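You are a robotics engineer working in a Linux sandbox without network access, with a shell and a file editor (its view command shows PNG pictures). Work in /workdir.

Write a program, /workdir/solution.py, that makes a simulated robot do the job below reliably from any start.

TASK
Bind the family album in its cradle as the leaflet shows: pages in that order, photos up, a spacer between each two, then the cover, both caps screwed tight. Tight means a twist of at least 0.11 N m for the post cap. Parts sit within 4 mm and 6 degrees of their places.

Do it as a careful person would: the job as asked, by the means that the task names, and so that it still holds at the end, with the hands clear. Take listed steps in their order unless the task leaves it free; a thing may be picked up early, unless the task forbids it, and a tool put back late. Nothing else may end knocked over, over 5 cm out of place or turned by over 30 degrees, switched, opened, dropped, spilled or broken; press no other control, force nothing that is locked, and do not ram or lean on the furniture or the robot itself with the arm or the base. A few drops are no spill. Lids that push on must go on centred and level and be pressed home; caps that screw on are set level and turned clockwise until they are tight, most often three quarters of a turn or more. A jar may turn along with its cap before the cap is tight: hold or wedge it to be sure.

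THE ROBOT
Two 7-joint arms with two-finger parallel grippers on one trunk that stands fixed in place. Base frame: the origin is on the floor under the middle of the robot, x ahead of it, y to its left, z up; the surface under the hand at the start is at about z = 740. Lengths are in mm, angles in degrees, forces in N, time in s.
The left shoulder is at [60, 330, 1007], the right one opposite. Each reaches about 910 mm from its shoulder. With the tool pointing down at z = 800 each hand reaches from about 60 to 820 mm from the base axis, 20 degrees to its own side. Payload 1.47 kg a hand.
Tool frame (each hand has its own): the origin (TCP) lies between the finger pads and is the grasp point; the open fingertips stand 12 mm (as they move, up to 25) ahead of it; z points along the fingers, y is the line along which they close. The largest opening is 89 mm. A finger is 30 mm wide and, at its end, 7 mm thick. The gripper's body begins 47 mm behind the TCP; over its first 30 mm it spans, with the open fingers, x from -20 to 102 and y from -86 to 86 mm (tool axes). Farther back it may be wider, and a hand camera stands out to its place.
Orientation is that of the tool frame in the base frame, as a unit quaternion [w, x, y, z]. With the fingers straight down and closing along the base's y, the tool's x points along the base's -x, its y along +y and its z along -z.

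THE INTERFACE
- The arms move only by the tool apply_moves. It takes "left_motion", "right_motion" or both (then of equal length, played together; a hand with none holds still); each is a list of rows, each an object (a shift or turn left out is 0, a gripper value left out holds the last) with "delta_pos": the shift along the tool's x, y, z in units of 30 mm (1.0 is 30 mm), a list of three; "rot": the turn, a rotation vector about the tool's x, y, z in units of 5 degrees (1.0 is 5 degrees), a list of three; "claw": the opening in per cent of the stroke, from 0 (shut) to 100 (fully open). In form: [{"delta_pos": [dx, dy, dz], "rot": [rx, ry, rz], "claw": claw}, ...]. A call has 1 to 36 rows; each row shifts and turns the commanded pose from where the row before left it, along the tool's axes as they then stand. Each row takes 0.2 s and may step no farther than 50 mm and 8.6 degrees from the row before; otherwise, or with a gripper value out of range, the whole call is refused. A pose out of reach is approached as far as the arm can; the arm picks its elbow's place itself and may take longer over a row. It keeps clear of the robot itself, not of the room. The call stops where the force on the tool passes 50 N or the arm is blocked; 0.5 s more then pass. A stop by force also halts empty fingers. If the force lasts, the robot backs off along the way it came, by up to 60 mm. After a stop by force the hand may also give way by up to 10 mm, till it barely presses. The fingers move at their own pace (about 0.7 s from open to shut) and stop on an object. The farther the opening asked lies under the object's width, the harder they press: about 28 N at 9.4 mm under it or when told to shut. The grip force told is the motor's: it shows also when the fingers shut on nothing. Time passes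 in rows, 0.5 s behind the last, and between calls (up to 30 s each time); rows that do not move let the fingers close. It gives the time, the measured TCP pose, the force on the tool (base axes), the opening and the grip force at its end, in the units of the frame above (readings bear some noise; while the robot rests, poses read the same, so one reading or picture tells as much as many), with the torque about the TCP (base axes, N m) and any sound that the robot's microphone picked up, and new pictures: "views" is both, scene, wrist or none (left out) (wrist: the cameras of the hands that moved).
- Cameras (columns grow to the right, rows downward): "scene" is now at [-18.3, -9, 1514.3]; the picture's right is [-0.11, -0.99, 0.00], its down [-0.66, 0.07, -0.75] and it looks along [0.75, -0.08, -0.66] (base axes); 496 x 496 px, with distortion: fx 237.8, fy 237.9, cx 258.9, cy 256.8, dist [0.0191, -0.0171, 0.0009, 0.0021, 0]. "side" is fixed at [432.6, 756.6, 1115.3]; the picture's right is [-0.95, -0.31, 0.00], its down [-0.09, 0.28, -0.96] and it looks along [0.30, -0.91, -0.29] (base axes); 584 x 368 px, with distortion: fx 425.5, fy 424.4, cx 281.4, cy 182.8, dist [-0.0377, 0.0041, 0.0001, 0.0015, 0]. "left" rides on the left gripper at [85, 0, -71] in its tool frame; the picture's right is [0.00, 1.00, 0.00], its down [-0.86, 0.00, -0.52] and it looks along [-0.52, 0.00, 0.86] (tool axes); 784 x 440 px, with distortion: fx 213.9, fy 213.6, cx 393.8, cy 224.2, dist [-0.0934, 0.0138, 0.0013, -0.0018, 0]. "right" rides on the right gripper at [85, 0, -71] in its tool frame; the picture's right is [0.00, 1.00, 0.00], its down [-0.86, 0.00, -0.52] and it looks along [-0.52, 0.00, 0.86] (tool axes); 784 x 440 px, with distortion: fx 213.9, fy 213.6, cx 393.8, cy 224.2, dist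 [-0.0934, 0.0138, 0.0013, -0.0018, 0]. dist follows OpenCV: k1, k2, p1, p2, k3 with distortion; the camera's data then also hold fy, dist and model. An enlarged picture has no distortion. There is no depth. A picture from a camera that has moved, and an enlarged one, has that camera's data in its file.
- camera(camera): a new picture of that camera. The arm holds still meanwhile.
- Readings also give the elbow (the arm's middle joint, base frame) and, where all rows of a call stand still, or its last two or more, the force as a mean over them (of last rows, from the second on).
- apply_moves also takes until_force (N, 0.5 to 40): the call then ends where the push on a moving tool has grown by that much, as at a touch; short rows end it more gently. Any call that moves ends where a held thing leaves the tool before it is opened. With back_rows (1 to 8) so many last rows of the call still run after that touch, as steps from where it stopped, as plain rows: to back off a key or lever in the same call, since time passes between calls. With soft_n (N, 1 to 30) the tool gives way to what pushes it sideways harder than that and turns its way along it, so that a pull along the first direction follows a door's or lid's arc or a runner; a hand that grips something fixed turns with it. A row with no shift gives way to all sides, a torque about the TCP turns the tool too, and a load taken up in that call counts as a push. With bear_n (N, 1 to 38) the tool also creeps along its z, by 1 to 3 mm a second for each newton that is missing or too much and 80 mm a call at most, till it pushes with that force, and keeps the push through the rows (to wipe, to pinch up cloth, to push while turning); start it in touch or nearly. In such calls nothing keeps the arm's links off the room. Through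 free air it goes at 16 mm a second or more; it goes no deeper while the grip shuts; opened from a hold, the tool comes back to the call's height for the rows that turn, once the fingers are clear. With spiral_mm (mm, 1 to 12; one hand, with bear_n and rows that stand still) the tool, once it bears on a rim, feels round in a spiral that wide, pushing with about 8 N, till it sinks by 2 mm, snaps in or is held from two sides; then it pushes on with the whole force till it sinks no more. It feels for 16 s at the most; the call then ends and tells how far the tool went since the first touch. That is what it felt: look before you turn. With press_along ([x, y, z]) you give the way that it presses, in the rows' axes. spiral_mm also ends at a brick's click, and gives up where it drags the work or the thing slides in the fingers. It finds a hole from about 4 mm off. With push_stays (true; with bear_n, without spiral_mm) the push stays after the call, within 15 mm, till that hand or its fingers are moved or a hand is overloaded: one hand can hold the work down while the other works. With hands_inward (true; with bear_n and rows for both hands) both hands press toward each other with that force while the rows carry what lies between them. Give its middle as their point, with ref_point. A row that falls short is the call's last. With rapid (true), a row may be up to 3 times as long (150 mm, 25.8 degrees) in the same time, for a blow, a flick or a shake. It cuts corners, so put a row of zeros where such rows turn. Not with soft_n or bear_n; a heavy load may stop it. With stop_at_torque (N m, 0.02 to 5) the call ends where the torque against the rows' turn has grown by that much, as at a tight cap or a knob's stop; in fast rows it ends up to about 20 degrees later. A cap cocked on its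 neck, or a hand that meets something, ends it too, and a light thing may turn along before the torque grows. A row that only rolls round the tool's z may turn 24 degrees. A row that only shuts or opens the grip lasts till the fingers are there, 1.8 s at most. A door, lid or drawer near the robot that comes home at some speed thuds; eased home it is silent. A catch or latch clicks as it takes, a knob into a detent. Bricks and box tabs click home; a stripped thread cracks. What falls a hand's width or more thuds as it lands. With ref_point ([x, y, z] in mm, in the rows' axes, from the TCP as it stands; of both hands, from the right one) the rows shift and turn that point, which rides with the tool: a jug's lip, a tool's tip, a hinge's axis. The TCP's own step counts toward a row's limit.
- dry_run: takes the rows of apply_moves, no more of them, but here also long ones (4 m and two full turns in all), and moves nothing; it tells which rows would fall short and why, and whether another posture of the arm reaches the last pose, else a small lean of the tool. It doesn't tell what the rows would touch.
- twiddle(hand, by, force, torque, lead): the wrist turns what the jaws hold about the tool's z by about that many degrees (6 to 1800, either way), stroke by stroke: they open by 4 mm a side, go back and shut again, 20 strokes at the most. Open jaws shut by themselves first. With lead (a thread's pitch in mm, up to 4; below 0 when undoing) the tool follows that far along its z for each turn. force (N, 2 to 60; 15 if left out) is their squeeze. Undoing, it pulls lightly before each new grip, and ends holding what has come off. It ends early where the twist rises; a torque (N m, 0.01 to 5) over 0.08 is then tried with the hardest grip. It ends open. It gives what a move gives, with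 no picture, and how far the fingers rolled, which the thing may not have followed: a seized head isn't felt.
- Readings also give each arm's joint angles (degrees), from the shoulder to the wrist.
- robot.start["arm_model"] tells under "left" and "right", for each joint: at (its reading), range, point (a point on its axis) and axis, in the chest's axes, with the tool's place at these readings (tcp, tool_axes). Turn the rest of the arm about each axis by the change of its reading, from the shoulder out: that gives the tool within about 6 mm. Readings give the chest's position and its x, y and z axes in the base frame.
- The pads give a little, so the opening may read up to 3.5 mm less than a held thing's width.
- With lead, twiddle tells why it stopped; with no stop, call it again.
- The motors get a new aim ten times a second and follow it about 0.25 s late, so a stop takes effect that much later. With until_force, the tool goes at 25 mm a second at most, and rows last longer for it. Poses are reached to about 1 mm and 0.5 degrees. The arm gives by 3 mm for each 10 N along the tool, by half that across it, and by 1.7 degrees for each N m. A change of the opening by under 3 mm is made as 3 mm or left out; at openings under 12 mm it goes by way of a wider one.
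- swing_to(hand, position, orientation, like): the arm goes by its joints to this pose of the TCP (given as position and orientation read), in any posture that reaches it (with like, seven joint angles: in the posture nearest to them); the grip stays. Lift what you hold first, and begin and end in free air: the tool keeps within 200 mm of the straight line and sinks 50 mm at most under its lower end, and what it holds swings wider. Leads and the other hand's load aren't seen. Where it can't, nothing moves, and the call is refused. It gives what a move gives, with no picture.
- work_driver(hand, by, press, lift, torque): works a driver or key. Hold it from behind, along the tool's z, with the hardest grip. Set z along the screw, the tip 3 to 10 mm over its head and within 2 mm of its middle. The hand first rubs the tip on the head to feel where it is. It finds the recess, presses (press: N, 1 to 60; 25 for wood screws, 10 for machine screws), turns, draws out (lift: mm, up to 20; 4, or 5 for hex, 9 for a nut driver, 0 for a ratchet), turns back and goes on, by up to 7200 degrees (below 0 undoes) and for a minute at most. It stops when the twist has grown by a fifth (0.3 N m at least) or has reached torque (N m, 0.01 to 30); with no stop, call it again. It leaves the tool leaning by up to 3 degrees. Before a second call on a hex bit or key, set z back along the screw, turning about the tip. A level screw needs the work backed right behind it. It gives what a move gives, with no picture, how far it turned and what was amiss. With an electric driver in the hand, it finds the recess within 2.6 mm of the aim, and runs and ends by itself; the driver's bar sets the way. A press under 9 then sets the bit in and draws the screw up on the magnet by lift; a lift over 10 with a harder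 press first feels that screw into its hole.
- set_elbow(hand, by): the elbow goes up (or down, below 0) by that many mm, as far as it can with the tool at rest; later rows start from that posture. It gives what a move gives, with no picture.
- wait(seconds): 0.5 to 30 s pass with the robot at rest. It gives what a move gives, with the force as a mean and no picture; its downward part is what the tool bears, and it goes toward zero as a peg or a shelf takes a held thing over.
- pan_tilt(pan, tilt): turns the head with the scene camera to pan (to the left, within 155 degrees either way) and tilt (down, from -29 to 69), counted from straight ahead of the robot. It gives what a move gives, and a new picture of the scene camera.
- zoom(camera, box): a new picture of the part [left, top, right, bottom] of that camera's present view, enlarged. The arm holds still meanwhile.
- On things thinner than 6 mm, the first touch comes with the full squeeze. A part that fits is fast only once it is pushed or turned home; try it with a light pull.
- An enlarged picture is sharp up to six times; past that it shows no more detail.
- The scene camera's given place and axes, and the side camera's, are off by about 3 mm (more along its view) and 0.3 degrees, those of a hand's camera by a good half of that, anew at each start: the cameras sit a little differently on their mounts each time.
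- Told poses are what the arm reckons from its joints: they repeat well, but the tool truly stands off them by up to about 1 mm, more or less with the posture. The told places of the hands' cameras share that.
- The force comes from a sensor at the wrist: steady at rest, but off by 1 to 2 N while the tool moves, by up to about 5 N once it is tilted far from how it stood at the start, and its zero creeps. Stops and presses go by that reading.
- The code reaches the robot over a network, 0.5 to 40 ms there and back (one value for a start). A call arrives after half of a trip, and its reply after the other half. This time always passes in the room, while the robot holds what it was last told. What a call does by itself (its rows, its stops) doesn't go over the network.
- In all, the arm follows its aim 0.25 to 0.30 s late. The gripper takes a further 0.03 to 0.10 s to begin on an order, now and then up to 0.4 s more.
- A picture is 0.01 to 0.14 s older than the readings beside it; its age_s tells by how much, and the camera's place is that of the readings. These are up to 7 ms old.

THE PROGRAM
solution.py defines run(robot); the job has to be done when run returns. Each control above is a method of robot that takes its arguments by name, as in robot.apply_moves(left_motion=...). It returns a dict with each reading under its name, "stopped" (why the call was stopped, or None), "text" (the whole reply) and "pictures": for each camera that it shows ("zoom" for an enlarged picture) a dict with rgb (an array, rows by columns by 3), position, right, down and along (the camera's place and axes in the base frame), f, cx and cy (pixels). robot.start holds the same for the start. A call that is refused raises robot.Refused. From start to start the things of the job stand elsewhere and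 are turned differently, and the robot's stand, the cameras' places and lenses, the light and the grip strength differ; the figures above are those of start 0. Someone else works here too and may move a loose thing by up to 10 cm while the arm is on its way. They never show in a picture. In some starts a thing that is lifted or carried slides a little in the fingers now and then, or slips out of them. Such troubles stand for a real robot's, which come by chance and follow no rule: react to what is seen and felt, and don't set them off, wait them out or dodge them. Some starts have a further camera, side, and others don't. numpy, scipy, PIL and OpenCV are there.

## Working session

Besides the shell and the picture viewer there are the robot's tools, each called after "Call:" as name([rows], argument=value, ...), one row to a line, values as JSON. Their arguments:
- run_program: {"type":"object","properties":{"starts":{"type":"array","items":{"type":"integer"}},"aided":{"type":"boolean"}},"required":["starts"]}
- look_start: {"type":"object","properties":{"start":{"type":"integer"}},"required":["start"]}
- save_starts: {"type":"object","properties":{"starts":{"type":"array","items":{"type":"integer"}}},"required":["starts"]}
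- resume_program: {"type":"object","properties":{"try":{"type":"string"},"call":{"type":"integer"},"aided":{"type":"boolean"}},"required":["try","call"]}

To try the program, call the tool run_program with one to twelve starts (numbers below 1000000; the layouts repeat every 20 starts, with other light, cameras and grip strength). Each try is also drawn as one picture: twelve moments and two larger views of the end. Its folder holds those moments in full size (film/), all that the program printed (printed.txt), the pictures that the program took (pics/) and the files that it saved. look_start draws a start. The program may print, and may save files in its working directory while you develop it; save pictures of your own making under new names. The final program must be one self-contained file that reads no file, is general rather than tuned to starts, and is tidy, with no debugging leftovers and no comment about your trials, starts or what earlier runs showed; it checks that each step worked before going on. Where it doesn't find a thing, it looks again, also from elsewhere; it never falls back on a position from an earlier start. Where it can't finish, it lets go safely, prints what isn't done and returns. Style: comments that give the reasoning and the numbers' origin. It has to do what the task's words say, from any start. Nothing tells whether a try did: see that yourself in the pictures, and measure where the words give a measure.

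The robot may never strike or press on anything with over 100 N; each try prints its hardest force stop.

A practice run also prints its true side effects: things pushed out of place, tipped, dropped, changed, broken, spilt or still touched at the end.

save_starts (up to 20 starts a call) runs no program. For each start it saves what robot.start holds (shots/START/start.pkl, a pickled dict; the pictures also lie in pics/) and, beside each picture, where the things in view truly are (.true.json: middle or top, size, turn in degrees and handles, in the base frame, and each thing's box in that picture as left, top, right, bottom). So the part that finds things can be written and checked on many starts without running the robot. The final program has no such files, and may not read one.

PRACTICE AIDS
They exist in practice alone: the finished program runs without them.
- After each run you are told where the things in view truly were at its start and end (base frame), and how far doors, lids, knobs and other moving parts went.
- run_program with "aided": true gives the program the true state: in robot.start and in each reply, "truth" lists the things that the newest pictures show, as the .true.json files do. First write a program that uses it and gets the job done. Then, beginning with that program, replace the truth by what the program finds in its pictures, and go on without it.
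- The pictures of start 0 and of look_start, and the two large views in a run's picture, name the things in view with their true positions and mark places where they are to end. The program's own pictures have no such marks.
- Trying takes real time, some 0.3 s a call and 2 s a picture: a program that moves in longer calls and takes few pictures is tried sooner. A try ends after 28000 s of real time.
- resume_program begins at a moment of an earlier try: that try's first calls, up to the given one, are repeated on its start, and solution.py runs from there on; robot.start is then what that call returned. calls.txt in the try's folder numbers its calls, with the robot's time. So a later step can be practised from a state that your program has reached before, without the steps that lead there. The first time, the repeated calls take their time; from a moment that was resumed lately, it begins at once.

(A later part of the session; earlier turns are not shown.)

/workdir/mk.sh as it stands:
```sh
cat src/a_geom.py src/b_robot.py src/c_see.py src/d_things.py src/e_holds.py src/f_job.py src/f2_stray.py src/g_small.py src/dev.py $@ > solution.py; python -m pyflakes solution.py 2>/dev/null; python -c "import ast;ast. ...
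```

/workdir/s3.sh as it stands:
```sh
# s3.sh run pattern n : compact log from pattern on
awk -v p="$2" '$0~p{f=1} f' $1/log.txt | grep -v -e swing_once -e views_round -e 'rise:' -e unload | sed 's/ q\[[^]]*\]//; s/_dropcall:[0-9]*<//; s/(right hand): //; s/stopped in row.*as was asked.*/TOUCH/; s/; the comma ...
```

Call:
run_program(starts=[463,471,464,462])

```text
start 463: the program ran to its end; ended at 303 s after 165 calls; force stops 0; side effects: none; picture: runs/095_start463/film.png
truly, at the start (base frame, mm): album page middle [493.0, -163.0, 840.0], turned -10.0 degrees; spacer strip middle [572.0, 435.0, 756.0], turned -90.0 degrees; album page middle [576.0, -178.0, 840.0], turned -10.0 degrees; spacer strip middle [572.0, 380.0, 756.0], turned -90.0 degrees; album page middle [452.0, -156.0, 840.0], turned -10.0 degrees; spacer strip middle [572.0, 325.0, 756.0], turned -90.0 degrees; album page middle [536.0, -171.0, 840.0], turned -10.0 degrees; album cover middle [611.0, -184.0, 840.0], turned 169.0 degrees; post cap middle [482.0, 415.0, 750.0], turned 90.0 degrees; post cap middle [482.0, 345.0, 750.0], turned 90.0 degrees; album back middle [560.0, 120.0, 800.0], turned -90.0 degrees; binding cradle middle [560.0, 120.0, 765.0], turned -90.0 degrees; page rack middle [529.0, -170.0, 758.0], turned -100.0 degrees; binding tray middle [550.0, 380.0, 747.0], turned -90.0 degrees
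truly, at the end (base frame, mm): album page middle [560.0, 116.0, 791.0], turned -89.0 degrees; spacer strip middle [572.0, 435.0, 756.0], turned -90.0 degrees; album page middle [576.0, -178.0, 840.0], turned -10.0 degrees; spacer strip middle [572.0, 380.0, 756.0], turned -90.0 degrees; album page middle [452.0, -156.0, 840.0], turned -10.0 degrees; spacer strip middle [572.0, 325.0, 756.0], turned -90.0 degrees; album page middle [536.0, -171.0, 840.0], turned -10.0 degrees; album cover middle [611.0, -184.0, 840.0], turned -6.0 degrees; post cap middle [482.0, 415.0, 750.0], turned 90.0 degrees; post cap middle [482.0, 345.0, 750.0], turned 90.0 degrees; binding tray middle [550.0, 380.0, 747.0], turned -90.0 degrees
plan {0: 1.138449328116123}
page 1: the right hand did not get to [ 490.  -59. 1131.]: DROPPED 0 at 1.14
LAID
Not done: spacer 1; page 2; spacer 2; page 3; spacer 3; page 4; the cover; squaring the album in its cradle; the far cap; the near cap; the last check of the album's place

start 471: the program ran to its end; ended at 304 s after 174 calls; force stops 0; side effects: none; picture: runs/095_start471/film.png
truly, at the start (base frame, mm): album page middle [483.0, -146.0, 840.0], turned -1.0 degrees; spacer strip middle [557.0, 434.0, 756.0], turned -93.0 degrees; album page middle [567.0, -147.0, 840.0], turned -1.0 degrees; spacer strip middle [554.0, 379.0, 756.0], turned -93.0 degrees; album page middle [441.0, -145.0, 840.0], turned -1.0 degrees; spacer strip middle [551.0, 324.0, 756.0], turned -93.0 degrees; album page middle [526.0, -147.0, 840.0], turned -1.0 degrees; album cover middle [602.0, -148.0, 840.0], turned 178.0 degrees; post cap middle [451.0, 433.0, 750.0], turned -115.0 degrees; post cap middle [462.0, 349.0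, 750.0], turned 87.0 degrees; page rack middle [519.0, -146.0, 758.0], turned -91.0 degrees; album back middle [560.0, 120.0, 800.0], turned -90.0 degrees; binding cradle middle [560.0, 120.0, 765.0], turned -90.0 degrees; binding tray middle [532.0, 380.0, 747.0], turned -93.0 degrees
truly, at the end (base frame, mm): album page middle [559.0, 114.0, 791.0], turned -89.0 degrees; spacer strip middle [557.0, 434.0, 756.0], turned -93.0 degrees; album page middle [567.0, -147.0, 840.0], turned -1.0 degrees; spacer strip middle [554.0, 379.0, 756.0], turned -93.0 degrees; album page middle [441.0, -145.0, 840.0], turned -1.0 degrees; spacer strip middle [551.0, 324.0, 756.0], turned -93.0 degrees; album page middle [526.0, -147.0, 840.0], turned -1.0 degrees; album cover middle [602.0, -148.0, 840.0], turned 3.0 degrees; post cap middle [451.0, 433.0, 750.0], turned -115.0 degrees; post cap middle [462.0, 349.0, 750.0], turned 87.0 degrees; binding tray middle [532.0, 380.0, 747.0], turned -93.0 degrees
plan {0: 1.0324462693089447}
page 1: the right hand did not get to [ 490.  -59. 1131.]: DROPPED 0 at 1.03
LAID
Not done: spacer 1; page 2; spacer 2; page 3; spacer 3; page 4; the cover; squaring the album in its cradle; the far cap; the near cap; the last check of the album's place

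start 464: the program ran to its end; ended at 397 s after 247 calls; force stops 0; side effects: none; picture: runs/095_start464/film.png
truly, at the start (base frame, mm): album page middle [603.0, -221.0, 840.0], turned 8.0 degrees; spacer strip middle [699.0, 377.0, 756.0], turned -99.0 degrees; album page middle [686.0, -210.0, 840.0], turned 8.0 degrees; spacer strip middle [691.0, 323.0, 756.0], turned -99.0 degrees; album page middle [562.0, -227.0, 840.0], turned 8.0 degrees; spacer strip middle [682.0, 269.0, 756.0], turned -99.0 degrees; album page middle [646.0, -216.0, 840.0], turned 8.0 degrees; album cover middle [722.0, -205.0, 840.0], turned -173.0 degrees; post cap middle [607.0, 372.0, 750.0], turned 81.0 degrees; post cap middle [581.0, 314.0, 750.0], turned 28.0 degrees; page rack middle [639.0, -216.0, 758.0], turned -82.0 degrees; album back middle [660.0, 70.0, 800.0], turned -90.0 degrees; binding cradle middle [660.0, 70.0, 765.0], turned -90.0 degrees
truly, at the end (base frame, mm): album page middle [660.0, 64.0, 791.0], turned -89.0 degrees; spacer strip middle [699.0, 377.0, 756.0], turned -99.0 degrees; album page middle [660.0, 64.0, 796.0], turned -89.0 degrees; spacer strip middle [660.0, 143.0, 792.0], turned -90.0 degrees; album page middle [562.0, -227.0, 840.0], turned 8.0 degrees; spacer strip middle [682.0, 269.0, 756.0], turned -99.0 degrees; album page middle [646.0, -216.0, 840.0], turned 8.0 degrees; album cover middle [722.0, -205.0, 840.0], turned 11.0 degrees; post cap middle [607.0, 372.0, 750.0], turned 81.0 degrees; post cap middle [581.0, 314.0, 750.0], turned 28.0 degrees
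plan {1: 1.0510924386204463}
page 2: the right hand did not get to [ 500.  -59. 1133.]: DROPPED 1 at 1.05
LAID
Not done: spacer 2; page 3; spacer 3; page 4; the cover; squaring the album in its cradle; the far cap; the near cap; the last check of the album's place

start 462: the program ran to its end; ended at 257 s after 171 calls; force stops 0; side effects: none; picture: runs/095_start462/film.png
truly, at the start (base frame, mm): album page middle [430.0, -271.0, 840.0], turned -9.0 degrees; spacer strip middle [522.0, 335.0, 756.0], turned -90.0 degrees; album page middle [513.0, -285.0, 840.0], turned -9.0 degrees; spacer strip middle [522.0, 280.0, 756.0], turned -90.0 degrees; album page middle [389.0, -264.0, 840.0], turned -9.0 degrees; spacer strip middle [522.0, 225.0, 756.0], turned -90.0 degrees; album page middle [473.0, -279.0, 840.0], turned -9.0 degrees; album cover middle [548.0, -291.0, 840.0], turned 170.0 degrees; post cap middle [432.0, 315.0, 750.0], turned 90.0 degrees; post cap middle [432.0, 245.0, 750.0], turned 90.0 degrees; album back middle [510.0, 20.0, 800.0], turned -90.0 degrees; binding cradle middle [510.0, 20.0, 765.0], turned -90.0 degrees; page rack middle [466.0, -277.0, 758.0], turned -99.0 degrees; checked napkin middle [659.0, -584.0, 760.0], its own corners [[587.0, -535.0, 741.0], [628.0, -643.0, 741.0], [627.0, -620.0, 778.0], [715.0, -463.0, 743.0]], 22% lying open; album leaflet middle [790.0, 53.0, 873.0], turned -106.0 degrees; binding tray middle [500.0, 280.0, 747.0], turned -90.0 degrees
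truly, at the end (base frame, mm): album page middle [510.0, 12.0, 791.0], turned -89.0 degrees; spacer strip middle [522.0, 335.0, 756.0], turned -90.0 degrees; album page middle [510.0, 12.0, 796.0], turned -89.0 degrees; spacer strip middle [522.0, 280.0, 756.0], turned -90.0 degrees; album page middle [378.0, -261.0, 840.0], turned 171.0 degrees; spacer strip middle [510.0, 91.0, 792.0], turned -89.0 degrees; album page middle [476.0, -276.0, 840.0], turned -9.0 degrees; album cover middle [555.0, -289.0, 840.0], turned -9.0 degrees; post cap middle [432.0, 315.0, 750.0], turned 90.0 degrees; post cap middle [432.0, 245.0, 750.0], turned 90.0 degrees; page rack middle [469.0, -276.0, 758.0], turned -99.0 degrees; binding tray middle [500.0, 280.0, 747.0], turned -90.0 degrees
plan {1: 1.0828723720380242}
page 2: the right hand did not get to [ 489.  -59. 1131.]: DROPPED 1 at 1.08
LAID
Not done: spacer 2; page 3; spacer 3; page 4; the cover; squaring the album in its cradle; the far cap; the near cap; the last check of the album's place
```

```bash
cd /workdir && cp -r src bak/src_095 && sh mk.sh && grep -c DROPS solution.py
```

```text
0
```

Call:
run_program(starts=[445,480,481,482,483,486,487,488,489,490,491,492])

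```text
start 445: the program ran to its end; ended at 459 s after 306 calls; force stops 0; side effects: album page green on the floor; picture: runs/096_start445/film.png
truly, at the start (base frame, mm): album page middle [546.0, -373.0, 840.0], turned 1.0 degrees; spacer strip middle [602.0, 233.0, 756.0], turned -93.0 degrees; album page middle [630.0, -371.0, 840.0], turned 1.0 degrees; spacer strip middle [599.0, 178.0, 756.0], turned -93.0 degrees; album page middle [504.0, -374.0, 840.0], turned 1.0 degrees; spacer strip middle [597.0, 123.0, 756.0], turned -93.0 degrees; album page middle [589.0, -372.0, 840.0], turned 1.0 degrees; album cover middle [665.0, -370.0, 840.0], turned -179.0 degrees; post cap middle [498.0, 205.0, 750.0], turned 91.0 degrees; post cap middle [505.0, 135.0, 750.0], turned -169.0 degrees; album back middle [610.0, -80.0, 800.0], turned -90.0 degrees; binding cradle middle [610.0, -80.0, 765.0], turned -90.0 degrees; binding tray middle [577.0, 179.0, 747.0], turned -93.0 degrees
truly, at the end (base frame, mm): album page middle [610.0, -87.0, 790.0], turned -89.0 degrees; spacer strip middle [602.0, 233.0, 756.0], turned -93.0 degrees; album page middle [610.0, -86.0, 795.0], turned -89.0 degrees; spacer strip middle [610.0, -8.0, 796.0], turned -89.0 degrees; album page middle [346.0, -148.0, 2.0], turned 20.0 degrees; spacer strip middle [610.0, -8.0, 791.0], turned -90.0 degrees; album page middle [589.0, -372.0, 840.0], turned 1.0 degrees; album cover middle [665.0, -370.0, 840.0], turned 1.0 degrees; post cap middle [498.0, 205.0, 750.0], turned 91.0 degrees; post cap middle [505.0, 135.0, 750.0], turned -169.0 degrees; page rack middle [582.0, -372.0, 758.0], turned -89.0 degrees
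page 3: the right hand did not get to [ 496.  -59. 1131.]: stopped in row 10 (right hand): the held thing left the tool; the commanded pose is now the measured one
page 3: it has fallen and cannot be seen
page 3: it has fallen and cannot be seen
page 3: it has fallen and cannot be seen
page 3: it has fallen and cannot be seen
page 3: it has fallen and cannot be seen
page 3: it has fallen and cannot be seen
page 3: it has fallen and cannot be seen
Not done: page 3; spacer 3; page 4; the cover; squaring the album in its cradle; the far cap; the near cap; the last check of the album's place

start 480: the program ran to its end; ended at 805 s after 495 calls; force stops 0; side effects: none; picture: runs/096_start480/film.png
truly, at the start (base frame, mm): album page middle [642.0, -302.0, 840.0], turned -7.0 degrees; spacer strip middle [722.0, 285.0, 756.0], turned -90.0 degrees; album page middle [725.0, -312.0, 840.0], turned -7.0 degrees; spacer strip middle [722.0, 230.0, 756.0], turned -90.0 degrees; album page middle [600.0, -298.0, 840.0], turned -7.0 degrees; spacer strip middle [722.0, 175.0, 756.0], turned -90.0 degrees; album page middle [685.0, -307.0, 840.0], turned -7.0 degrees; album cover middle [761.0, -316.0, 840.0], turned 173.0 degrees; post cap middle [621.0, 265.0, 750.0], turned 124.0 degrees; post cap middle [632.0, 195.0, 750.0], turned 90.0 degrees; album back middle [710.0, -30.0, 800.0], turned -90.0 degrees; binding cradle middle [710.0, -30.0, 765.0], turned -90.0 degrees; binding tray middle [700.0, 230.0, 747.0], turned -90.0 degrees
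truly, at the end (base frame, mm): album page middle [709.0, -29.0, 790.0], turned -90.0 degrees; spacer strip middle [709.0, 49.0, 796.0], turned -90.0 degrees; album page middle [708.0, -29.0, 795.0], turned -90.0 degrees; spacer strip middle [709.0, 49.0, 791.0], turned -91.0 degrees; album page middle [709.0, -28.0, 800.0], turned -90.0 degrees; spacer strip middle [710.0, 50.0, 801.0], turned -90.0 degrees; album page middle [709.0, -28.0, 804.0], turned -90.0 degrees; album cover middle [709.0, -28.0, 806.0], turned -90.0 degrees; post cap middle [749.0, 49.0, 813.0], turned 85.0 degrees; post cap middle [669.0, 50.0, 813.0], turned 44.0 degrees
The album is bound.

start 481: the program ran to its end; ended at 775 s after 480 calls; force stops 0; side effects: none; picture: runs/096_start481/film.png
truly, at the start (base frame, mm): album page middle [492.0, -317.0, 840.0], turned -5.0 degrees; spacer strip middle [559.0, 284.0, 756.0], turned -94.0 degrees; album page middle [576.0, -324.0, 840.0], turned -5.0 degrees; spacer strip middle [555.0, 229.0, 756.0], turned -94.0 degrees; album page middle [451.0, -313.0, 840.0], turned -5.0 degrees; spacer strip middle [551.0, 174.0, 756.0], turned -94.0 degrees; album page middle [536.0, -321.0, 840.0], turned -5.0 degrees; album cover middle [612.0, -327.0, 840.0], turned 174.0 degrees; post cap middle [468.0, 271.0, 750.0], turned 86.0 degrees; post cap middle [463.0, 201.0, 750.0], turned 86.0 degrees; album back middle [560.0, -30.0, 800.0], turned -90.0 degrees; binding cradle middle [560.0, -30.0, 765.0], turned -90.0 degrees; binding tray middle [533.0, 231.0, 747.0], turned -94.0 degrees
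truly, at the end (base frame, mm): album page middle [559.0, -30.0, 790.0], turned -91.0 degrees; spacer strip middle [561.0, 49.0, 796.0], turned -90.0 degrees; album page middle [559.0, -29.0, 795.0], turned -90.0 degrees; spacer strip middle [560.0, 49.0, 801.0], turned -91.0 degrees; album page middle [559.0, -29.0, 800.0], turned -91.0 degrees; spacer strip middle [561.0, 49.0, 791.0], turned -90.0 degrees; album page middle [560.0, -29.0, 804.0], turned -91.0 degrees; album cover middle [560.0, -29.0, 806.0], turned -91.0 degrees; post cap middle [601.0, 48.0, 813.0], turned 32.0 degrees; post cap middle [521.0, 49.0, 813.0], turned 25.0 degrees; page rack middle [529.0, -320.0, 758.0], turned -95.0 degrees
The album is bound.

start 482: the program ran to its end; ended at 753 s after 473 calls; force stops 0; side effects: none; picture: runs/096_start482/film.png
truly, at the start (base frame, mm): album page middle [430.0, -271.0, 840.0], turned -9.0 degrees; spacer strip middle [522.0, 335.0, 756.0], turned -90.0 degrees; album page middle [513.0, -285.0, 840.0], turned -9.0 degrees; spacer strip middle [522.0, 280.0, 756.0], turned -90.0 degrees; album page middle [389.0, -264.0, 840.0], turned -9.0 degrees; spacer strip middle [522.0, 225.0, 756.0], turned -90.0 degrees; album page middle [473.0, -278.0, 840.0], turned -9.0 degrees; album cover middle [548.0, -291.0, 840.0], turned 170.0 degrees; post cap middle [432.0, 315.0, 750.0], turned 90.0 degrees; post cap middle [432.0, 245.0, 750.0], turned 90.0 degrees; album back middle [510.0, 20.0, 800.0], turned -90.0 degrees; binding cradle middle [510.0, 20.0, 765.0], turned -90.0 degrees; page rack middle [466.0, -277.0, 758.0], turned -99.0 degrees; binding tray middle [500.0, 280.0, 747.0], turned -90.0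 degrees
truly, at the end (base frame, mm): album page middle [509.0, 20.0, 790.0], turned -91.0 degrees; spacer strip middle [511.0, 99.0, 801.0], turned -91.0 degrees; album page middle [509.0, 20.0, 795.0], turned -91.0 degrees; spacer strip middle [511.0, 99.0, 796.0], turned -91.0 degrees; album page middle [509.0, 20.0, 800.0], turned -91.0 degrees; spacer strip middle [511.0, 98.0, 791.0], turned -92.0 degrees; album page middle [510.0, 20.0, 804.0], turned -91.0 degrees; album cover middle [510.0, 21.0, 806.0], turned -91.0 degrees; post cap middle [471.0, 99.0, 813.0], turned 21.0 degrees; post cap middle [551.0, 98.0, 813.0], turned 25.0 degrees; page rack middle [466.0, -277.0, 758.0], turned -99.0 degrees; binding tray middle [500.0, 280.0, 747.0], turned -90.0 degrees
The album is bound.

start 483: the program ran to its end; ended at 742 s after 476 calls; force stops 0; side effects: none; picture: runs/096_start483/film.png
truly, at the start (base frame, mm): album page middle [493.0, -163.0, 840.0], turned -10.0 degrees; spacer strip middle [572.0, 435.0, 756.0], turned -90.0 degrees; album page middle [576.0, -178.0, 840.0], turned -10.0 degrees; spacer strip middle [572.0, 380.0, 756.0], turned -90.0 degrees; album page middle [452.0, -156.0, 840.0], turned -10.0 degrees; spacer strip middle [572.0, 325.0, 756.0], turned -90.0 degrees; album page middle [536.0, -171.0, 840.0], turned -10.0 degrees; album cover middle [611.0, -184.0, 840.0], turned 169.0 degrees; post cap middle [482.0, 415.0, 750.0], turned 90.0 degrees; post cap middle [482.0, 345.0, 750.0], turned 90.0 degrees; album back middle [560.0, 120.0, 800.0], turned -90.0 degrees; page rack middle [529.0, -170.0, 758.0], turned -100.0 degrees; binding cradle middle [560.0, 120.0, 765.0],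 turned -90.0 degrees; binding tray middle [550.0, 380.0, 747.0], turned -90.0 degrees
truly, at the end (base frame, mm): album page middle [559.0, 121.0, 790.0], turned -90.0 degrees; spacer strip middle [560.0, 200.0, 796.0], turned -90.0 degrees; album page middle [559.0, 121.0, 795.0], turned -90.0 degrees; spacer strip middle [560.0, 200.0, 801.0], turned -90.0 degrees; album page middle [559.0, 122.0, 800.0], turned -90.0 degrees; spacer strip middle [559.0, 199.0, 791.0], turned -90.0 degrees; album page middle [559.0, 122.0, 804.0], turned -90.0 degrees; album cover middle [560.0, 122.0, 806.0], turned -90.0 degrees; post cap middle [599.0, 199.0, 813.0], turned 57.0 degrees; post cap middle [519.0, 199.0, 813.0], turned 43.0 degrees; binding tray middle [550.0, 380.0, 747.0], turned -90.0 degrees
The album is bound.

start 486: the program ran to its end; ended at 810 s after 498 calls; force stops 0; side effects: none; picture: runs/096_start486/film.png
truly, at the start (base frame, mm): album page middle [635.0, -300.0, 840.0], turned -5.0 degrees; spacer strip middle [724.0, 283.0, 756.0], turned -91.0 degrees; album page middle [718.0, -308.0, 840.0], turned -5.0 degrees; spacer strip middle [724.0, 228.0, 756.0], turned -91.0 degrees; album page middle [593.0, -297.0, 840.0], turned -5.0 degrees; spacer strip middle [723.0, 173.0, 756.0], turned -91.0 degrees; album page middle [678.0, -304.0, 840.0], turned -5.0 degrees; album cover middle [754.0, -311.0, 840.0], turned 174.0 degrees; post cap middle [634.0, 264.0, 750.0], turned 89.0 degrees; post cap middle [633.0, 194.0, 750.0], turned 89.0 degrees; album back middle [710.0, -30.0, 800.0], turned -90.0 degrees; binding cradle middle [710.0, -30.0, 765.0], turned -90.0 degrees; page rack middle [671.0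, -303.0, 758.0], turned -95.0 degrees; binding tray middle [702.0, 228.0, 747.0], turned -91.0 degrees
truly, at the end (base frame, mm): album page middle [709.0, -30.0, 790.0], turned -91.0 degrees; spacer strip middle [711.0, 49.0, 801.0], turned -91.0 degrees; album page middle [710.0, -30.0, 795.0], turned -91.0 degrees; spacer strip middle [711.0, 49.0, 791.0], turned -91.0 degrees; album page middle [710.0, -29.0, 800.0], turned -91.0 degrees; spacer strip middle [711.0, 49.0, 796.0], turned -91.0 degrees; album page middle [710.0, -29.0, 804.0], turned -91.0 degrees; album cover middle [710.0, -29.0, 806.0], turned -91.0 degrees; post cap middle [671.0, 49.0, 813.0], turned 24.0 degrees; post cap middle [751.0, 48.0, 813.0], turned 39.0 degrees
The album is bound.

start 487: the program ran to its end; ended at 782 s after 479 calls; force stops 0; side effects: none; picture: runs/096_start487/film.png
truly, at the start (base frame, mm): album page middle [605.0, -192.0, 840.0], turned 7.0 degrees; spacer strip middle [678.0, 436.0, 756.0], turned -101.0 degrees; album page middle [689.0, -183.0, 840.0], turned 7.0 degrees; spacer strip middle [668.0, 382.0, 756.0], turned -101.0 degrees; album page middle [563.0, -197.0, 840.0], turned 7.0 degrees; spacer strip middle [658.0, 328.0, 756.0], turned -101.0 degrees; album page middle [648.0, -187.0, 840.0], turned 7.0 degrees; album cover middle [724.0, -178.0, 840.0], turned -174.0 degrees; post cap middle [587.0, 441.0, 750.0], turned 64.0 degrees; post cap middle [564.0, 379.0, 750.0], turned -120.0 degrees; page rack middle [641.0, -188.0, 758.0], turned -83.0 degrees; album back middle [660.0, 120.0, 800.0], turned -90.0 degrees; binding cradle middle [660.0, 120.0, 765.0], turned -90.0 degrees
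truly, at the end (base frame, mm): album page middle [660.0, 120.0, 790.0], turned -91.0 degrees; spacer strip middle [662.0, 200.0, 801.0], turned -90.0 degrees; album page middle [660.0, 120.0, 795.0], turned -90.0 degrees; spacer strip middle [661.0, 199.0, 796.0], turned -90.0 degrees; album page middle [660.0, 122.0, 800.0], turned -90.0 degrees; spacer strip middle [661.0, 199.0, 791.0], turned -91.0 degrees; album page middle [660.0, 122.0, 804.0], turned -90.0 degrees; album cover middle [660.0, 122.0, 806.0], turned -90.0 degrees; post cap middle [701.0, 198.0, 813.0], turned 14.0 degrees; post cap middle [621.0, 199.0, 813.0], turned -174.0 degrees
The album is bound.

start 488: the program ran to its end; ended at 793 s after 479 calls; force stops 0; side effects: none; picture: runs/096_start488/film.png
truly, at the start (base frame, mm): album page middle [579.0, -292.0, 840.0], turned 25.0 degrees; spacer strip middle [710.0, 329.0, 756.0], turned -99.0 degrees; album page middle [656.0, -257.0, 840.0], turned 25.0 degrees; spacer strip middle [701.0, 274.0, 756.0], turned -99.0 degrees; album page middle [541.0, -310.0, 840.0], turned 25.0 degrees; spacer strip middle [693.0, 220.0, 756.0], turned -99.0 degrees; album page middle [619.0, -274.0, 840.0], turned 25.0 degrees; album cover middle [688.0, -243.0, 840.0], turned -156.0 degrees; post cap middle [618.0, 323.0, 750.0], turned 81.0 degrees; post cap middle [607.0, 254.0, 750.0], turned 81.0 degrees; page rack middle [612.0, -277.0, 758.0], turned -65.0 degrees
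truly, at the end (base frame, mm): album page middle [659.0, 21.0, 790.0], turned -90.0 degrees; spacer strip middle [660.0, 100.0, 796.0], turned -90.0 degrees; album page middle [658.0, 21.0, 795.0], turned -90.0 degrees; spacer strip middle [660.0, 100.0, 801.0], turned -90.0 degrees; album page middle [659.0, 22.0, 800.0], turned -90.0 degrees; spacer strip middle [660.0, 99.0, 791.0], turned -90.0 degrees; album page middle [659.0, 22.0, 804.0], turned -90.0 degrees; album cover middle [660.0, 22.0, 806.0], turned -90.0 degrees; post cap middle [619.0, 99.0, 813.0], turned 35.0 degrees; post cap middle [699.0, 99.0, 813.0], turned 55.0 degrees
The album is bound.

start 489: the program ran to its end; ended at 755 s after 481 calls; force stops 0; side effects: none; picture: runs/096_start489/film.png
truly, at the start (base frame, mm): album page middle [445.0, -256.0, 840.0], turned -4.0 degrees; spacer strip middle [560.0, 331.0, 756.0], turned -101.0 degrees; album page middle [529.0, -263.0, 840.0], turned -4.0 degrees; spacer strip middle [549.0, 277.0, 756.0], turned -101.0 degrees; album page middle [403.0, -253.0, 840.0], turned -4.0 degrees; spacer strip middle [539.0, 223.0, 756.0], turned -101.0 degrees; album page middle [489.0, -260.0, 840.0], turned -4.0 degrees; album cover middle [565.0, -266.0, 840.0], turned 175.0 degrees; post cap middle [467.0, 328.0, 750.0], turned 79.0 degrees; post cap middle [455.0, 259.0, 750.0], turned 79.0 degrees; album back middle [510.0, 20.0, 800.0], turned -90.0 degrees; binding cradle middle [510.0, 20.0, 765.0], turned -90.0 degrees; page rack middle [481.0, -259.0, 758.0], turned -94.0 degrees; binding tray middle [528.0, 281.0, 747.0], turned -101.0 degrees
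truly, at the end (base frame, mm): album page middle [509.0, 21.0, 790.0], turned -90.0 degrees; spacer strip middle [511.0, 100.0, 801.0], turned -90.0 degrees; album page middle [510.0, 21.0, 795.0], turned -90.0 degrees; spacer strip middle [511.0, 100.0, 796.0], turned -90.0 degrees; album page middle [510.0, 22.0, 800.0], turned -90.0 degrees; spacer strip middle [511.0, 99.0, 791.0], turned -90.0 degrees; album page middle [510.0, 22.0, 804.0], turned -90.0 degrees; album cover middle [511.0, 22.0, 806.0], turned -90.0 degrees; post cap middle [471.0, 99.0, 813.0], turned 11.0 degrees; post cap middle [551.0, 99.0, 813.0], turned 19.0 degrees; page rack middle [481.0, -259.0, 758.0], turned -95.0 degrees
The album is bound.

start 490: the program ran to its end; ended at 762 s after 479 calls; force stops 0; side effects: none; picture: runs/096_start490/film.png
truly, at the start (base frame, mm): album page middle [487.0, -244.0, 840.0], turned 17.0 degrees; spacer strip middle [544.0, 378.0, 756.0], turned -94.0 degrees; album page middle [568.0, -220.0, 840.0], turned 17.0 degrees; spacer strip middle [540.0, 323.0, 756.0], turned -94.0 degrees; album page middle [447.0, -256.0, 840.0], turned 17.0 degrees; spacer strip middle [537.0, 268.0, 756.0], turned -94.0 degrees; album page middle [529.0, -231.0, 840.0], turned 17.0 degrees; album cover middle [602.0, -209.0, 840.0], turned -164.0 degrees; post cap middle [453.0, 364.0, 750.0], turned 86.0 degrees; post cap middle [448.0, 294.0, 750.0], turned 86.0 degrees; album back middle [560.0, 70.0, 800.0], turned -90.0 degrees; binding cradle middle [560.0, 70.0, 765.0], turned -90.0 degrees; binding tray middle [518.0, 324.0, 747.0], turned -94.0 degrees
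truly, at the end (base frame, mm): album page middle [559.0, 70.0, 790.0], turned -91.0 degrees; spacer strip middle [561.0, 148.0, 796.0], turned -91.0 degrees; album page middle [559.0, 70.0, 795.0], turned -91.0 degrees; spacer strip middle [561.0, 148.0, 801.0], turned -91.0 degrees; album page middle [559.0, 70.0, 800.0], turned -91.0 degrees; spacer strip middle [561.0, 148.0, 791.0], turned -91.0 degrees; album page middle [560.0, 71.0, 804.0], turned -90.0 degrees; album cover middle [559.0, 71.0, 806.0], turned -90.0 degrees; post cap middle [600.0, 148.0, 813.0], turned 51.0 degrees; post cap middle [520.0, 149.0, 813.0], turned 45.0 degrees; binding tray middle [518.0, 324.0, 747.0], turned -94.0 degrees
The album is bound.

start 491: the program ran to its end; ended at 760 s after 481 calls; force stops 0; side effects: none; picture: runs/096_start491/film.png
truly, at the start (base frame, mm): album page middle [483.0, -146.0, 840.0], turned -1.0 degrees; spacer strip middle [557.0, 434.0, 756.0], turned -93.0 degrees; album page middle [567.0, -147.0, 840.0], turned -1.0 degrees; spacer strip middle [554.0, 379.0, 756.0], turned -93.0 degrees; album page middle [441.0, -145.0, 840.0], turned -1.0 degrees; spacer strip middle [551.0, 325.0, 756.0], turned -93.0 degrees; album page middle [526.0, -146.0, 840.0], turned -1.0 degrees; album cover middle [602.0, -148.0, 840.0], turned 178.0 degrees; post cap middle [451.0, 433.0, 750.0], turned -115.0 degrees; post cap middle [462.0, 349.0, 750.0], turned 87.0 degrees; album back middle [560.0, 120.0, 800.0], turned -90.0 degrees; binding cradle middle [560.0, 120.0, 765.0], turned -90.0 degrees; page rack middle [519.0, -146.0, 758.0], turned -91.0 degrees; binding tray middle [532.0, 381.0, 747.0], turned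 -93.0 degrees
truly, at the end (base frame, mm): album page middle [559.0, 121.0, 790.0], turned -90.0 degrees; spacer strip middle [560.0, 201.0, 801.0], turned -90.0 degrees; album page middle [559.0, 122.0, 795.0], turned -90.0 degrees; spacer strip middle [560.0, 200.0, 791.0], turned -90.0 degrees; album page middle [559.0, 122.0, 800.0], turned -90.0 degrees; spacer strip middle [560.0, 200.0, 796.0], turned -91.0 degrees; album page middle [559.0, 122.0, 804.0], turned -90.0 degrees; album cover middle [559.0, 122.0, 806.0], turned -90.0 degrees; post cap middle [519.0, 200.0, 813.0], turned -164.0 degrees; post cap middle [599.0, 200.0, 813.0], turned 44.0 degrees; binding tray middle [532.0, 381.0, 747.0], turned -93.0 degrees
The album is bound.

start 492: the program ran to its end; ended at 755 s after 477 calls; force stops 0; side effects: none; picture: runs/096_start492/film.png
truly, at the start (base frame, mm): album page middle [510.0, -208.0, 840.0], turned -20.0 degrees; spacer strip middle [571.0, 371.0, 756.0], turned -106.0 degrees; album page middle [589.0, -237.0, 840.0], turned -20.0 degrees; spacer strip middle [556.0, 318.0, 756.0], turned -106.0 degrees; album page middle [471.0, -193.0, 840.0], turned -20.0 degrees; spacer strip middle [541.0, 265.0, 756.0], turned -106.0 degrees; album page middle [551.0, -223.0, 840.0], turned -20.0 degrees; album cover middle [622.0, -249.0, 840.0], turned 159.0 degrees; post cap middle [461.0, 358.0, 750.0], turned 148.0 degrees; post cap middle [460.0, 308.0, 750.0], turned 74.0 degrees; album back middle [560.0, 70.0, 800.0], turned -90.0 degrees; binding cradle middle [560.0, 70.0, 765.0], turned -90.0 degrees; page rack middle [544.0, -220.0, 758.0], turned -110.0 degrees; binding tray middle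 [535.0, 324.0, 747.0], turned -106.0 degrees
truly, at the end (base frame, mm): album page middle [558.0, 72.0, 790.0], turned -90.0 degrees; spacer strip middle [560.0, 151.0, 791.0], turned -90.0 degrees; album page middle [558.0, 72.0, 795.0], turned -90.0 degrees; spacer strip middle [560.0, 151.0, 801.0], turned -90.0 degrees; album page middle [559.0, 73.0, 800.0], turned -90.0 degrees; spacer strip middle [560.0, 150.0, 796.0], turned -90.0 degrees; album page middle [559.0, 73.0, 804.0], turned -90.0 degrees; album cover middle [560.0, 73.0, 806.0], turned -90.0 degrees; post cap middle [519.0, 150.0, 813.0], turned 98.0 degrees; post cap middle [599.0, 150.0, 813.0], turned 33.0 degrees; binding tray middle [535.0, 324.0, 747.0], turned -106.0 degrees
The album is bound.
```

```bash
cd /workdir && grep -n 'TROUBLE' runs/096_start445/log.txt | head -3; n=$(grep -n 'TROUBLE' runs/096_start445/log.txt | head -1 | cut -d: -f1); sed -n "$((n-14)),$((n+22))p" runs/096_start445/log.txt | cut -c1-260; cat runs/093_start445/printed.txt
```

```text
193:   #39 attempt: TROUBLE page 3 the right hand did not get to [ 496.  -59. 1131.]: stopped in row 10 (right hand): the held thing left the tool; the commanded pose is now the measured one
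211:   #45 attempt: TROUBLE page 3 it has fallen and cannot be seen
225:   #51 attempt: TROUBLE page 3 it has fallen and cannot be seen
   #38 locate: check_stack 0.71 1.00 p[610.13  -8.01 797.39] r[ 0.  -0.1  1.1] moved p[ 0.07 -0.31 -0.61] r[-0.  -0.1  0.2]
157 t229 l rise:293<park:932 p[546.0, 0.9, 1060.0] q[11, 26, 34, 71, -14, 87, 44] F[0.0, -0.4, 0.2] T[0.07, 0.0, 0.0] w59.5 g0   
158 t232 l swing_once:210<swing:218 p[330.8, 479.8, 1100.0] q[-30, -32, 1, 125, 0, 88, -30] F[-0.2, -0.2, 0.3] T[0.04, -0.03, 0.0] w59.5 g0 like[-29, -32, 0, 125, 0, 88, -29]  
159 t234 r swing_once:210<swing:218 p[422.4, -390.2, 1058.7] q[-11, -31, 0, 134, 3, 66, -104] F[0.0, -0.1, 0.0] T[0.02, -0.02, 0.0] w89.0 g0 like[-11, -31, 0, 134, 3, 66, -104]  
160 t235 r reach_into_rack:1115<draw_sheet:1146 p[473.2, -389.8, 1009.2] q[-10, -20, 1, 134, 3, 55, -103] F[0.2, -0.5, 0.3] T[0.08, -0.01, 0.01] w17.6 g0   
   #39 reach_into_rack: 0.67 0.94 [ 511.39 -373.37  929.72] 5.51 [0.02 0.24] page 3
162 t238 r reach_into_rack:1134<draw_sheet:1146 p[514.9, -398.3, 965.7] q[-10, 0, 2, 117, 0, 65, -100] F[0.6, -0.4, 0.0] T[0.06, 0.08, -0.01] w17.6 g0   
163 t240 r reach_into_rack:1135<draw_sheet:1146 p[511.0, -398.2, 932.1] q[-10, 1, 2, 121, 0, 60, -100] F[-0.2, 0.5, -0.2] T[-0.07, -0.03, 0.0] w17.6 g0   
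164 t240 r draw_sheet:1147<add_sheet:1097 p[502.3, -398.3, 932.1] q[-10, -1, 2, 123, 0, 59, -100] F[0.2, 0.0, 0.0] T[-0.01, 0.05, 0.0] w7.7 g0   
165 t241 r draw_sheet:1148<add_sheet:1097 p[502.5, -398.1, 932.1] q[-10, -1, 2, 123, 0, 59, -100] F[0.7, 0.2, 0.1] T[-0.01, 0.0, -0.01] w1.9 g24   
166 t243 r carry:273<draw_sheet:1151 p[503.6, -398.5, 976.9] q[-10, -3, 2, 118, 0, 67, -100] F[-0.2, -0.4, -1.1] T[0.04, -0.01, 0.0] w1.9 g24   
167 t245 r carry:273<draw_sheet:1152 p[509.7, -398.7, 1146.6] q[-10, -1, 1, 88, 0, 95, -100] F[0.4, -0.1, -0.8] T[-0.01, 0.05, 0.0] w1.9 g24   
168 t246 r raise_elbow:267<draw_sheet:1156 p[509.4, -398.7, 1146.9] q[-10, -1, 1, 88, 0, 95, -100] F[0.1, 0.2, -0.7] T[-0.04, 0.03, 0.0] w1.9 g24   
169 t249 r carry:273<draw_sheet:1157 p[499.4, -186.6, 1146.0] q[3, 0, 14, 87, 1, 94, -53] F[0.3, 0.0, -0.4] T[-0.01, 0.06, 0.0] w0.0 g23  stopped in row 10 (right hand): the held thing left the tool; the commanded pose is now the measured one {'heard': 'thud'}
   #39 attempt: TROUBLE page 3 the right hand did not get to [ 496.  -59. 1131.]: stopped in row 10 (right hand): the held thing left the tool; the commanded pose is now the measured one
170 t250 r unload:890<clear:880 p[499.3, -186.5, 1146.0] q[3, 0, 14, 87, 1, 94, -53] F[0.3, -0.3, -0.3] T[0.04, 0.05, 0.0] w8.0 g0   {'heard': 'thud'}
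171 t251 r unload:891<clear:880 p[501.3, -186.9, 1215.1] q[4, 7, 15, 66, -1, 108, -52] F[0.0, 0.2, -0.2] T[-0.03, 0.0, 0.01] w8.0 g0   
172 t252 r rise:293<park:932 p[501.4, -186.7, 1216.0] q[4, 8, 15, 66, -1, 108, -52] F[-0.1, -0.1, 0.1] T[0.02, -0.02, 0.0] w8.0 g0   
173 t254 r swing_once:210<swing:218 p[329.5, -480.8, 1099.7] q[-30, -32, 0, 125, 0, 88, -30] F[0.7, 0.3, 0.1] T[-0.08, 0.08, 0.0] w8.0 g0 like[-29, -32, 0, 125, 0, 88, -29]  
176 t259 r swing_once:210<swing:218 p[430.2, 4.9, 1039.3] q[61, 27, 0, 76, -37, 109, 129] F[0.0, 0.3, -0.1] T[-0.07, 0.0, -0.1] w8.0 g0 like[61, 27, -1, 76, -37, 109, 129]  
177 t260 r views_round:1312<see_stray:1322 p[431.0, 5.2, 1039.3] q[61, 28, 0, 76, -37, 109, 129] F[0.4, 0.1, 0.0] T[-0.04, 0.03, -0.12] w89.0 g0   
179 t262 r swing_once:210<swing:218 p[323.1, -82.3, 1039.4] q[70, -21, 2, 136, -47, 83, 116] F[0.0, -0.2, 0.3] T[0.01, -0.02, -0.02] w89.0 g0 like[72, -21, 0, 136, -48, 83, 117]  
180 t263 r views_round:1312<see_stray:1322 p[323.5, -82.4, 1039.4] q[70, -21, 2, 136, -47, 83, 116] F[0.0, 0.1, -0.1] T[-0.04, -0.05, -0.06] w89.0 g0   
182 t265 r swing_once:210<swing:218 p[297.0, -217.8, 1039.1] q[49, -93, -2, 176, -36, 60, 47] F[-0.2, 0.3, -0.4] T[-0.04, -0.12, -0.04] w89.0 g0 like[49, -93, -2, 176, -36, 60, 47]  
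183 t266 r views_round:1312<see_stray:1322 p[297.1, -217.7, 1039.3] q[49, -93, -2, 176, -36, 60, 47] F[-0.2, 0.3, -0.4] T[-0.04, -0.12, -0.04] w89.0 g0   
185 t270 r swing_once:210<swing:218 p[364.4, -338.3, 1039.4] q[-36, -50, 1, 156, 51, 76, -100] F[-0.3, 0.8, -0.3] T[-0.06, -0.1, -0.06] w89.0 g0 like[-36, -50, 0, 157, 51, 75, -100]  
186 t270 r views_round:1312<see_stray:1322 p[364.2, -338.0, 1039.2] q[-36, -50, 1, 156, 51, 76, -100] F[-0.4, 0.7, -0.2] T[-0.07, -0.09, -0.06] w89.0 g0   
188 t272 r swing_once:210<swing:218 p[493.6, -388.7, 1039.4] q[-28, 6, -2, 107, 41, 95, -126] F[-0.1, 0.3, -0.3] T[-0.01, -0.02, 0.02] w89.0 g0 like[-27, 6, -3, 107, 42, 95, -126]  
189 t273 r views_round:1312<see_stray:1322 p[493.4, -388.6, 1039.3] q[-28, 6, -2, 107, 42, 95, -126] F[0.0, 0.2, -0.2] T[-0.02, -0.01, 0.04] w89.0 g0   
191 t274 r rise:293<park:932 p[493.0, -388.0, 1059.8] q[-28, 5, -2, 105, 42, 97, -124] F[-0.2, 0.0, -0.3] T[0.0, -0.03, 0.02] w89.0 g0   
192 t276 r swing_once:210<swing:218 p[329.8, -480.7, 1100.3] q[-30, -32, 1, 125, 0, 88, -29] F[0.0, -0.5, -0.2] T[0.06, 0.0, 0.0] w89.0 g0 like[-29, -32, 0, 125, 0, 88, -29]  
   #45 see_stray: 6 0.12 p[904.95 -49.17 846.6 ] r[ -0.2  18.9 -76.5] tilt 17.51
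   #45 attempt: TROUBLE page 3 it has fallen and cannot be seen
195 t289 r swing_once:210<swing:218 p[401.9, -7.4, 1038.7] q[61, 16, 3, 92, -39, 102, 128] F[0.4, -0.1, -0.2] T[-0.05, 0.02, -0.1] w89.0 g0 like[63, 16, 0, 92, -39, 102, 128]  
196 t290 r views_round:1312<see_stray:1322 p[402.1, -7.8, 1038.7] q[61, 16, 3, 92, -39, 102, 128] F[0.5, -0.2, -0.3] T[-0.04, 0.02, -0.1] w89.0 g0   
198 t292 r swing_once:210<swing:218 p[309.5, -110.4, 1039.1] q[71, -34, 1, 146, -50, 78, 110] F[0.2, 0.0, -0.4] T[-0.03, -0.06, -0.04] w89.0 g0 like[72, -34, 1, 146, -50, 79, 110]  
199 t293 r views_round:1312<see_stray:1322 p[309.4, -110.4, 1038.9] q[71, -34, 2, 146, -49, 78, 110] F[0.1, 0.0, -0.2] T[-0.03, -0.06, -0.04] w89.0 g0   
plan {3: 1.1884173810990737}
page 2: the right hand did not get to [ 624. -395.  978.]: stopped in row 5 (right hand): the held thing left the tool; the commanded pose is now the measured one
page 2: the fingers met something beside it
page 2: the fingers met something beside it
page 2: the fingers met something beside it
page 2: the fingers met something beside it
page 2: the fingers met something beside it
page 2: the fingers met something beside it
page 2: the fingers met something beside it
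Not done: page 2; spacer 2; page 3; spacer 3; page 4; the cover; squaring the album in its cradle; the far cap; the near cap; the last check of the album's place
```

View /workdir/runs/096_start445/film.png

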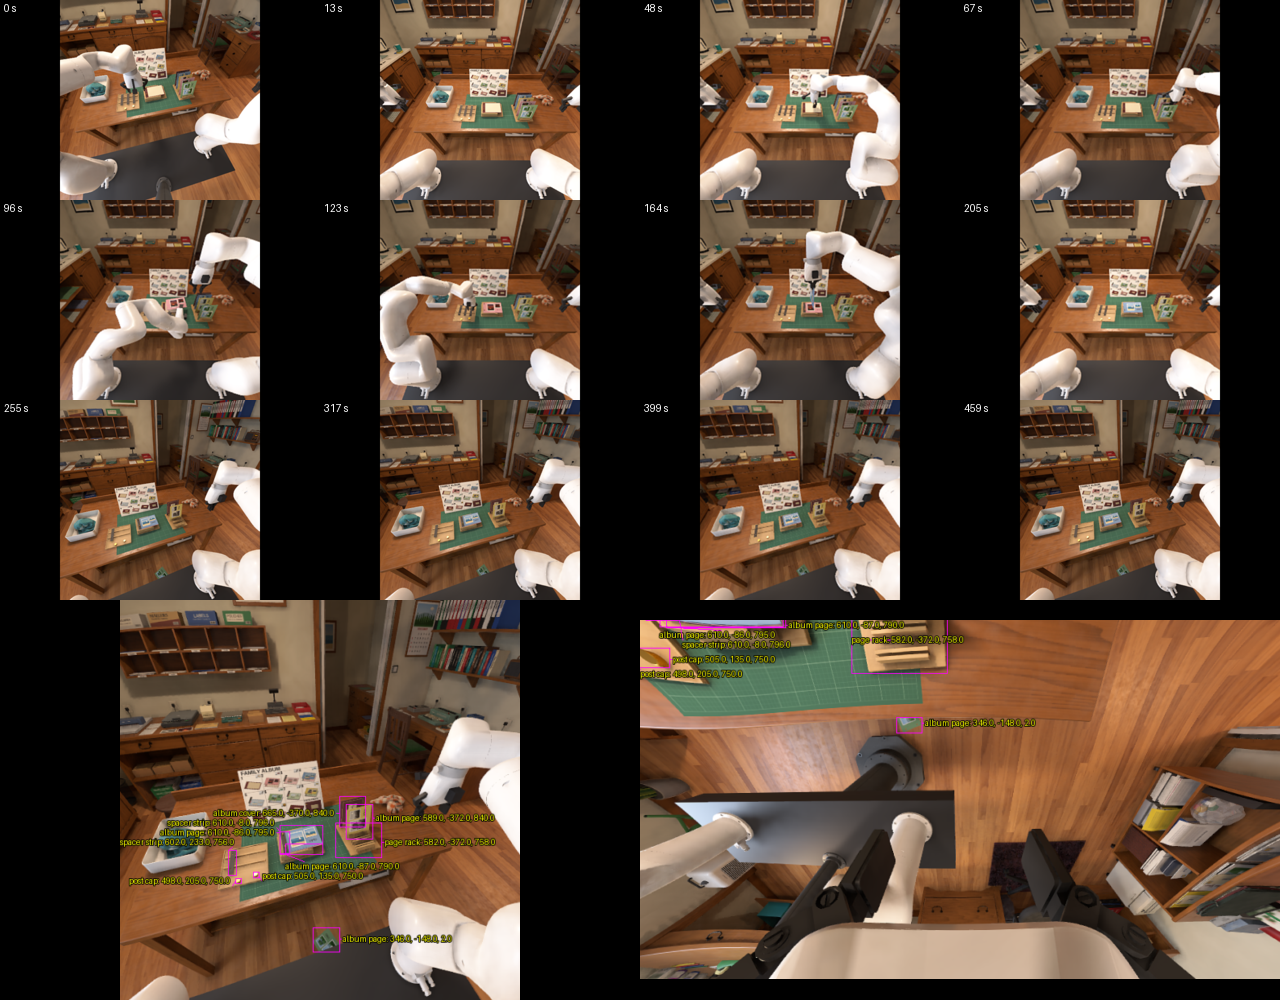

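```bash
cd /workdir && tot=0; for d in runs/0[3-9]*_start*; do f=$d/printed.txt; [ -f $f ] || continue; grep -q '^plan\|DROPPED' $f && continue; grep -q 'The album is bound\|Not done' $f || continue; tot=$((tot+1)); if grep -q 'left the tool\|not in the' $f; then echo "$d $(tail -1 $f | cut -c1-30) :: $(grep 'left the tool\|not in the' $f | sed 's/the commanded.*//; s/did not get to//; s/the held thing left the tool/LEFT/' | cut -c1-100 | head -3 | tr '\n' '|')"; fi; done; echo $tot
```

```text
runs/032_start11 The album is bound. :: the near cap: it is not in the left hand|the near cap: it is not in the left hand|
runs/032_start13 The album is bound. :: page 1: the right hand  [ 631. -226.  978.]: stopped in row 5 (right hand): LEFT; |page 4: the right hand  [ 672. -225.  978.]: stopped in row 5 (right hand): LEFT; |the far cap: the left hand  [670. 318. 875.]: stopped in row 1 (left hand): LEFT; |
runs/032_start18 Not done: the far cap; the nea :: page 4: the right hand  [ 551. -251.  977.]: stopped in row 5 (right hand): LEFT; |the far cap: it is not in the left hand|
runs/036_start101 Not done: page 1; spacer 1; pa :: page 1: the right hand  [ 493. -341.  977.]: stopped in row 5 (right hand): LEFT; |page 1: it is not in the right hand|
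runs/036_start19 Not done: page 1; spacer 1; pa :: page 1: the right hand  [ 495.  -40. 1127.]: stopped in row 8 (right hand): LEFT; |
runs/037_start203 Not done: page 4; the cover; s :: page 3: the right hand  [ 447. -181.  978.]: stopped in row 5 (right hand): LEFT; |
runs/037_start209 The album is bound. :: the near cap: it is not in the left hand|
runs/037_start210 The album is bound. :: the cover: the right hand  [ 610. -232.  977.]: stopped in row 5 (right hand): LEFT; |the far cap: the left hand  [561. 163. 867.]: stopped in row 5 (left hand): LEFT; |
runs/045_start214 The album is bound. :: the far cap: the left hand  [532. 305. 875.]: stopped in row 1 (left hand): LEFT; |
runs/045_start216 Not done: page 1; spacer 1; pa :: page 1: the right hand  [ 495.  -40. 1127.]: stopped in row 3 (right hand): LEFT; |page 1: it is not in the right hand|page 1: it is not in the right hand|
runs/045_start219 Not done: page 4; the cover; s :: page 4: the right hand  [ 495.  -40. 1127.]: stopped in row 10 (right hand): LEFT; |
runs/046_start223 The album is bound. :: page 4: the right hand  [ 531. -196.  978.]: stopped in row 5 (right hand): LEFT; |
runs/046_start226 The album is bound. :: page 3: the right hand  [ 593. -321.  977.]: stopped in row 5 (right hand): LEFT; |
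runs/055_start1042 The album is bound. :: the cover: the right hand  [ 546. -315.  977.]: stopped in row 5 (right hand): LEFT; |
runs/055_start1063 The album is bound. :: page 2: the right hand  [ 573. -202.  977.]: stopped in row 5 (right hand): LEFT; |the cover: the right hand  [ 608. -209.  977.]: stopped in row 5 (right hand): LEFT; |
runs/055_start1141 Not done: page 2; spacer 2; pa :: page 2: the right hand  [ 583. -351. 1147.]: stopped in row 6 (right hand): LEFT; |page 2: it is not in the right hand|page 2: it is not in the right hand|
runs/055_start903 The album is bound. :: the cover: the right hand  [ 609. -208.  977.]: stopped in row 5 (right hand): LEFT; |
runs/057_start401 The album is bound. :: page 4: the right hand  [ 533. -344.  978.]: stopped in row 5 (right hand): LEFT; |
runs/057_start403 Not done: spacer 3; page 4; th :: page 3: the left hand  [ 465.  -43. 1075.]: stopped (left hand): LEFT; |
runs/057_start404 The album is bound. :: the far cap: it is not in the left hand|
runs/057_start406 The album is bound. :: the near cap: it is not in the left hand|
runs/091_start424 The album is bound. :: page 4: the right hand  [ 649. -239.  978.]: stopped in row 5 (right hand): LEFT; |
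runs/091_start428 The album is bound. :: the near cap: it is not in the left hand|
runs/092_start432 The album is bound. :: the near cap: it is not in the left hand|
runs/096_start445 Not done: page 3; spacer 3; pa :: page 3: the right hand  [ 496.  -59. 1131.]: stopped in row 10 (right hand): LEFT; |
116
```

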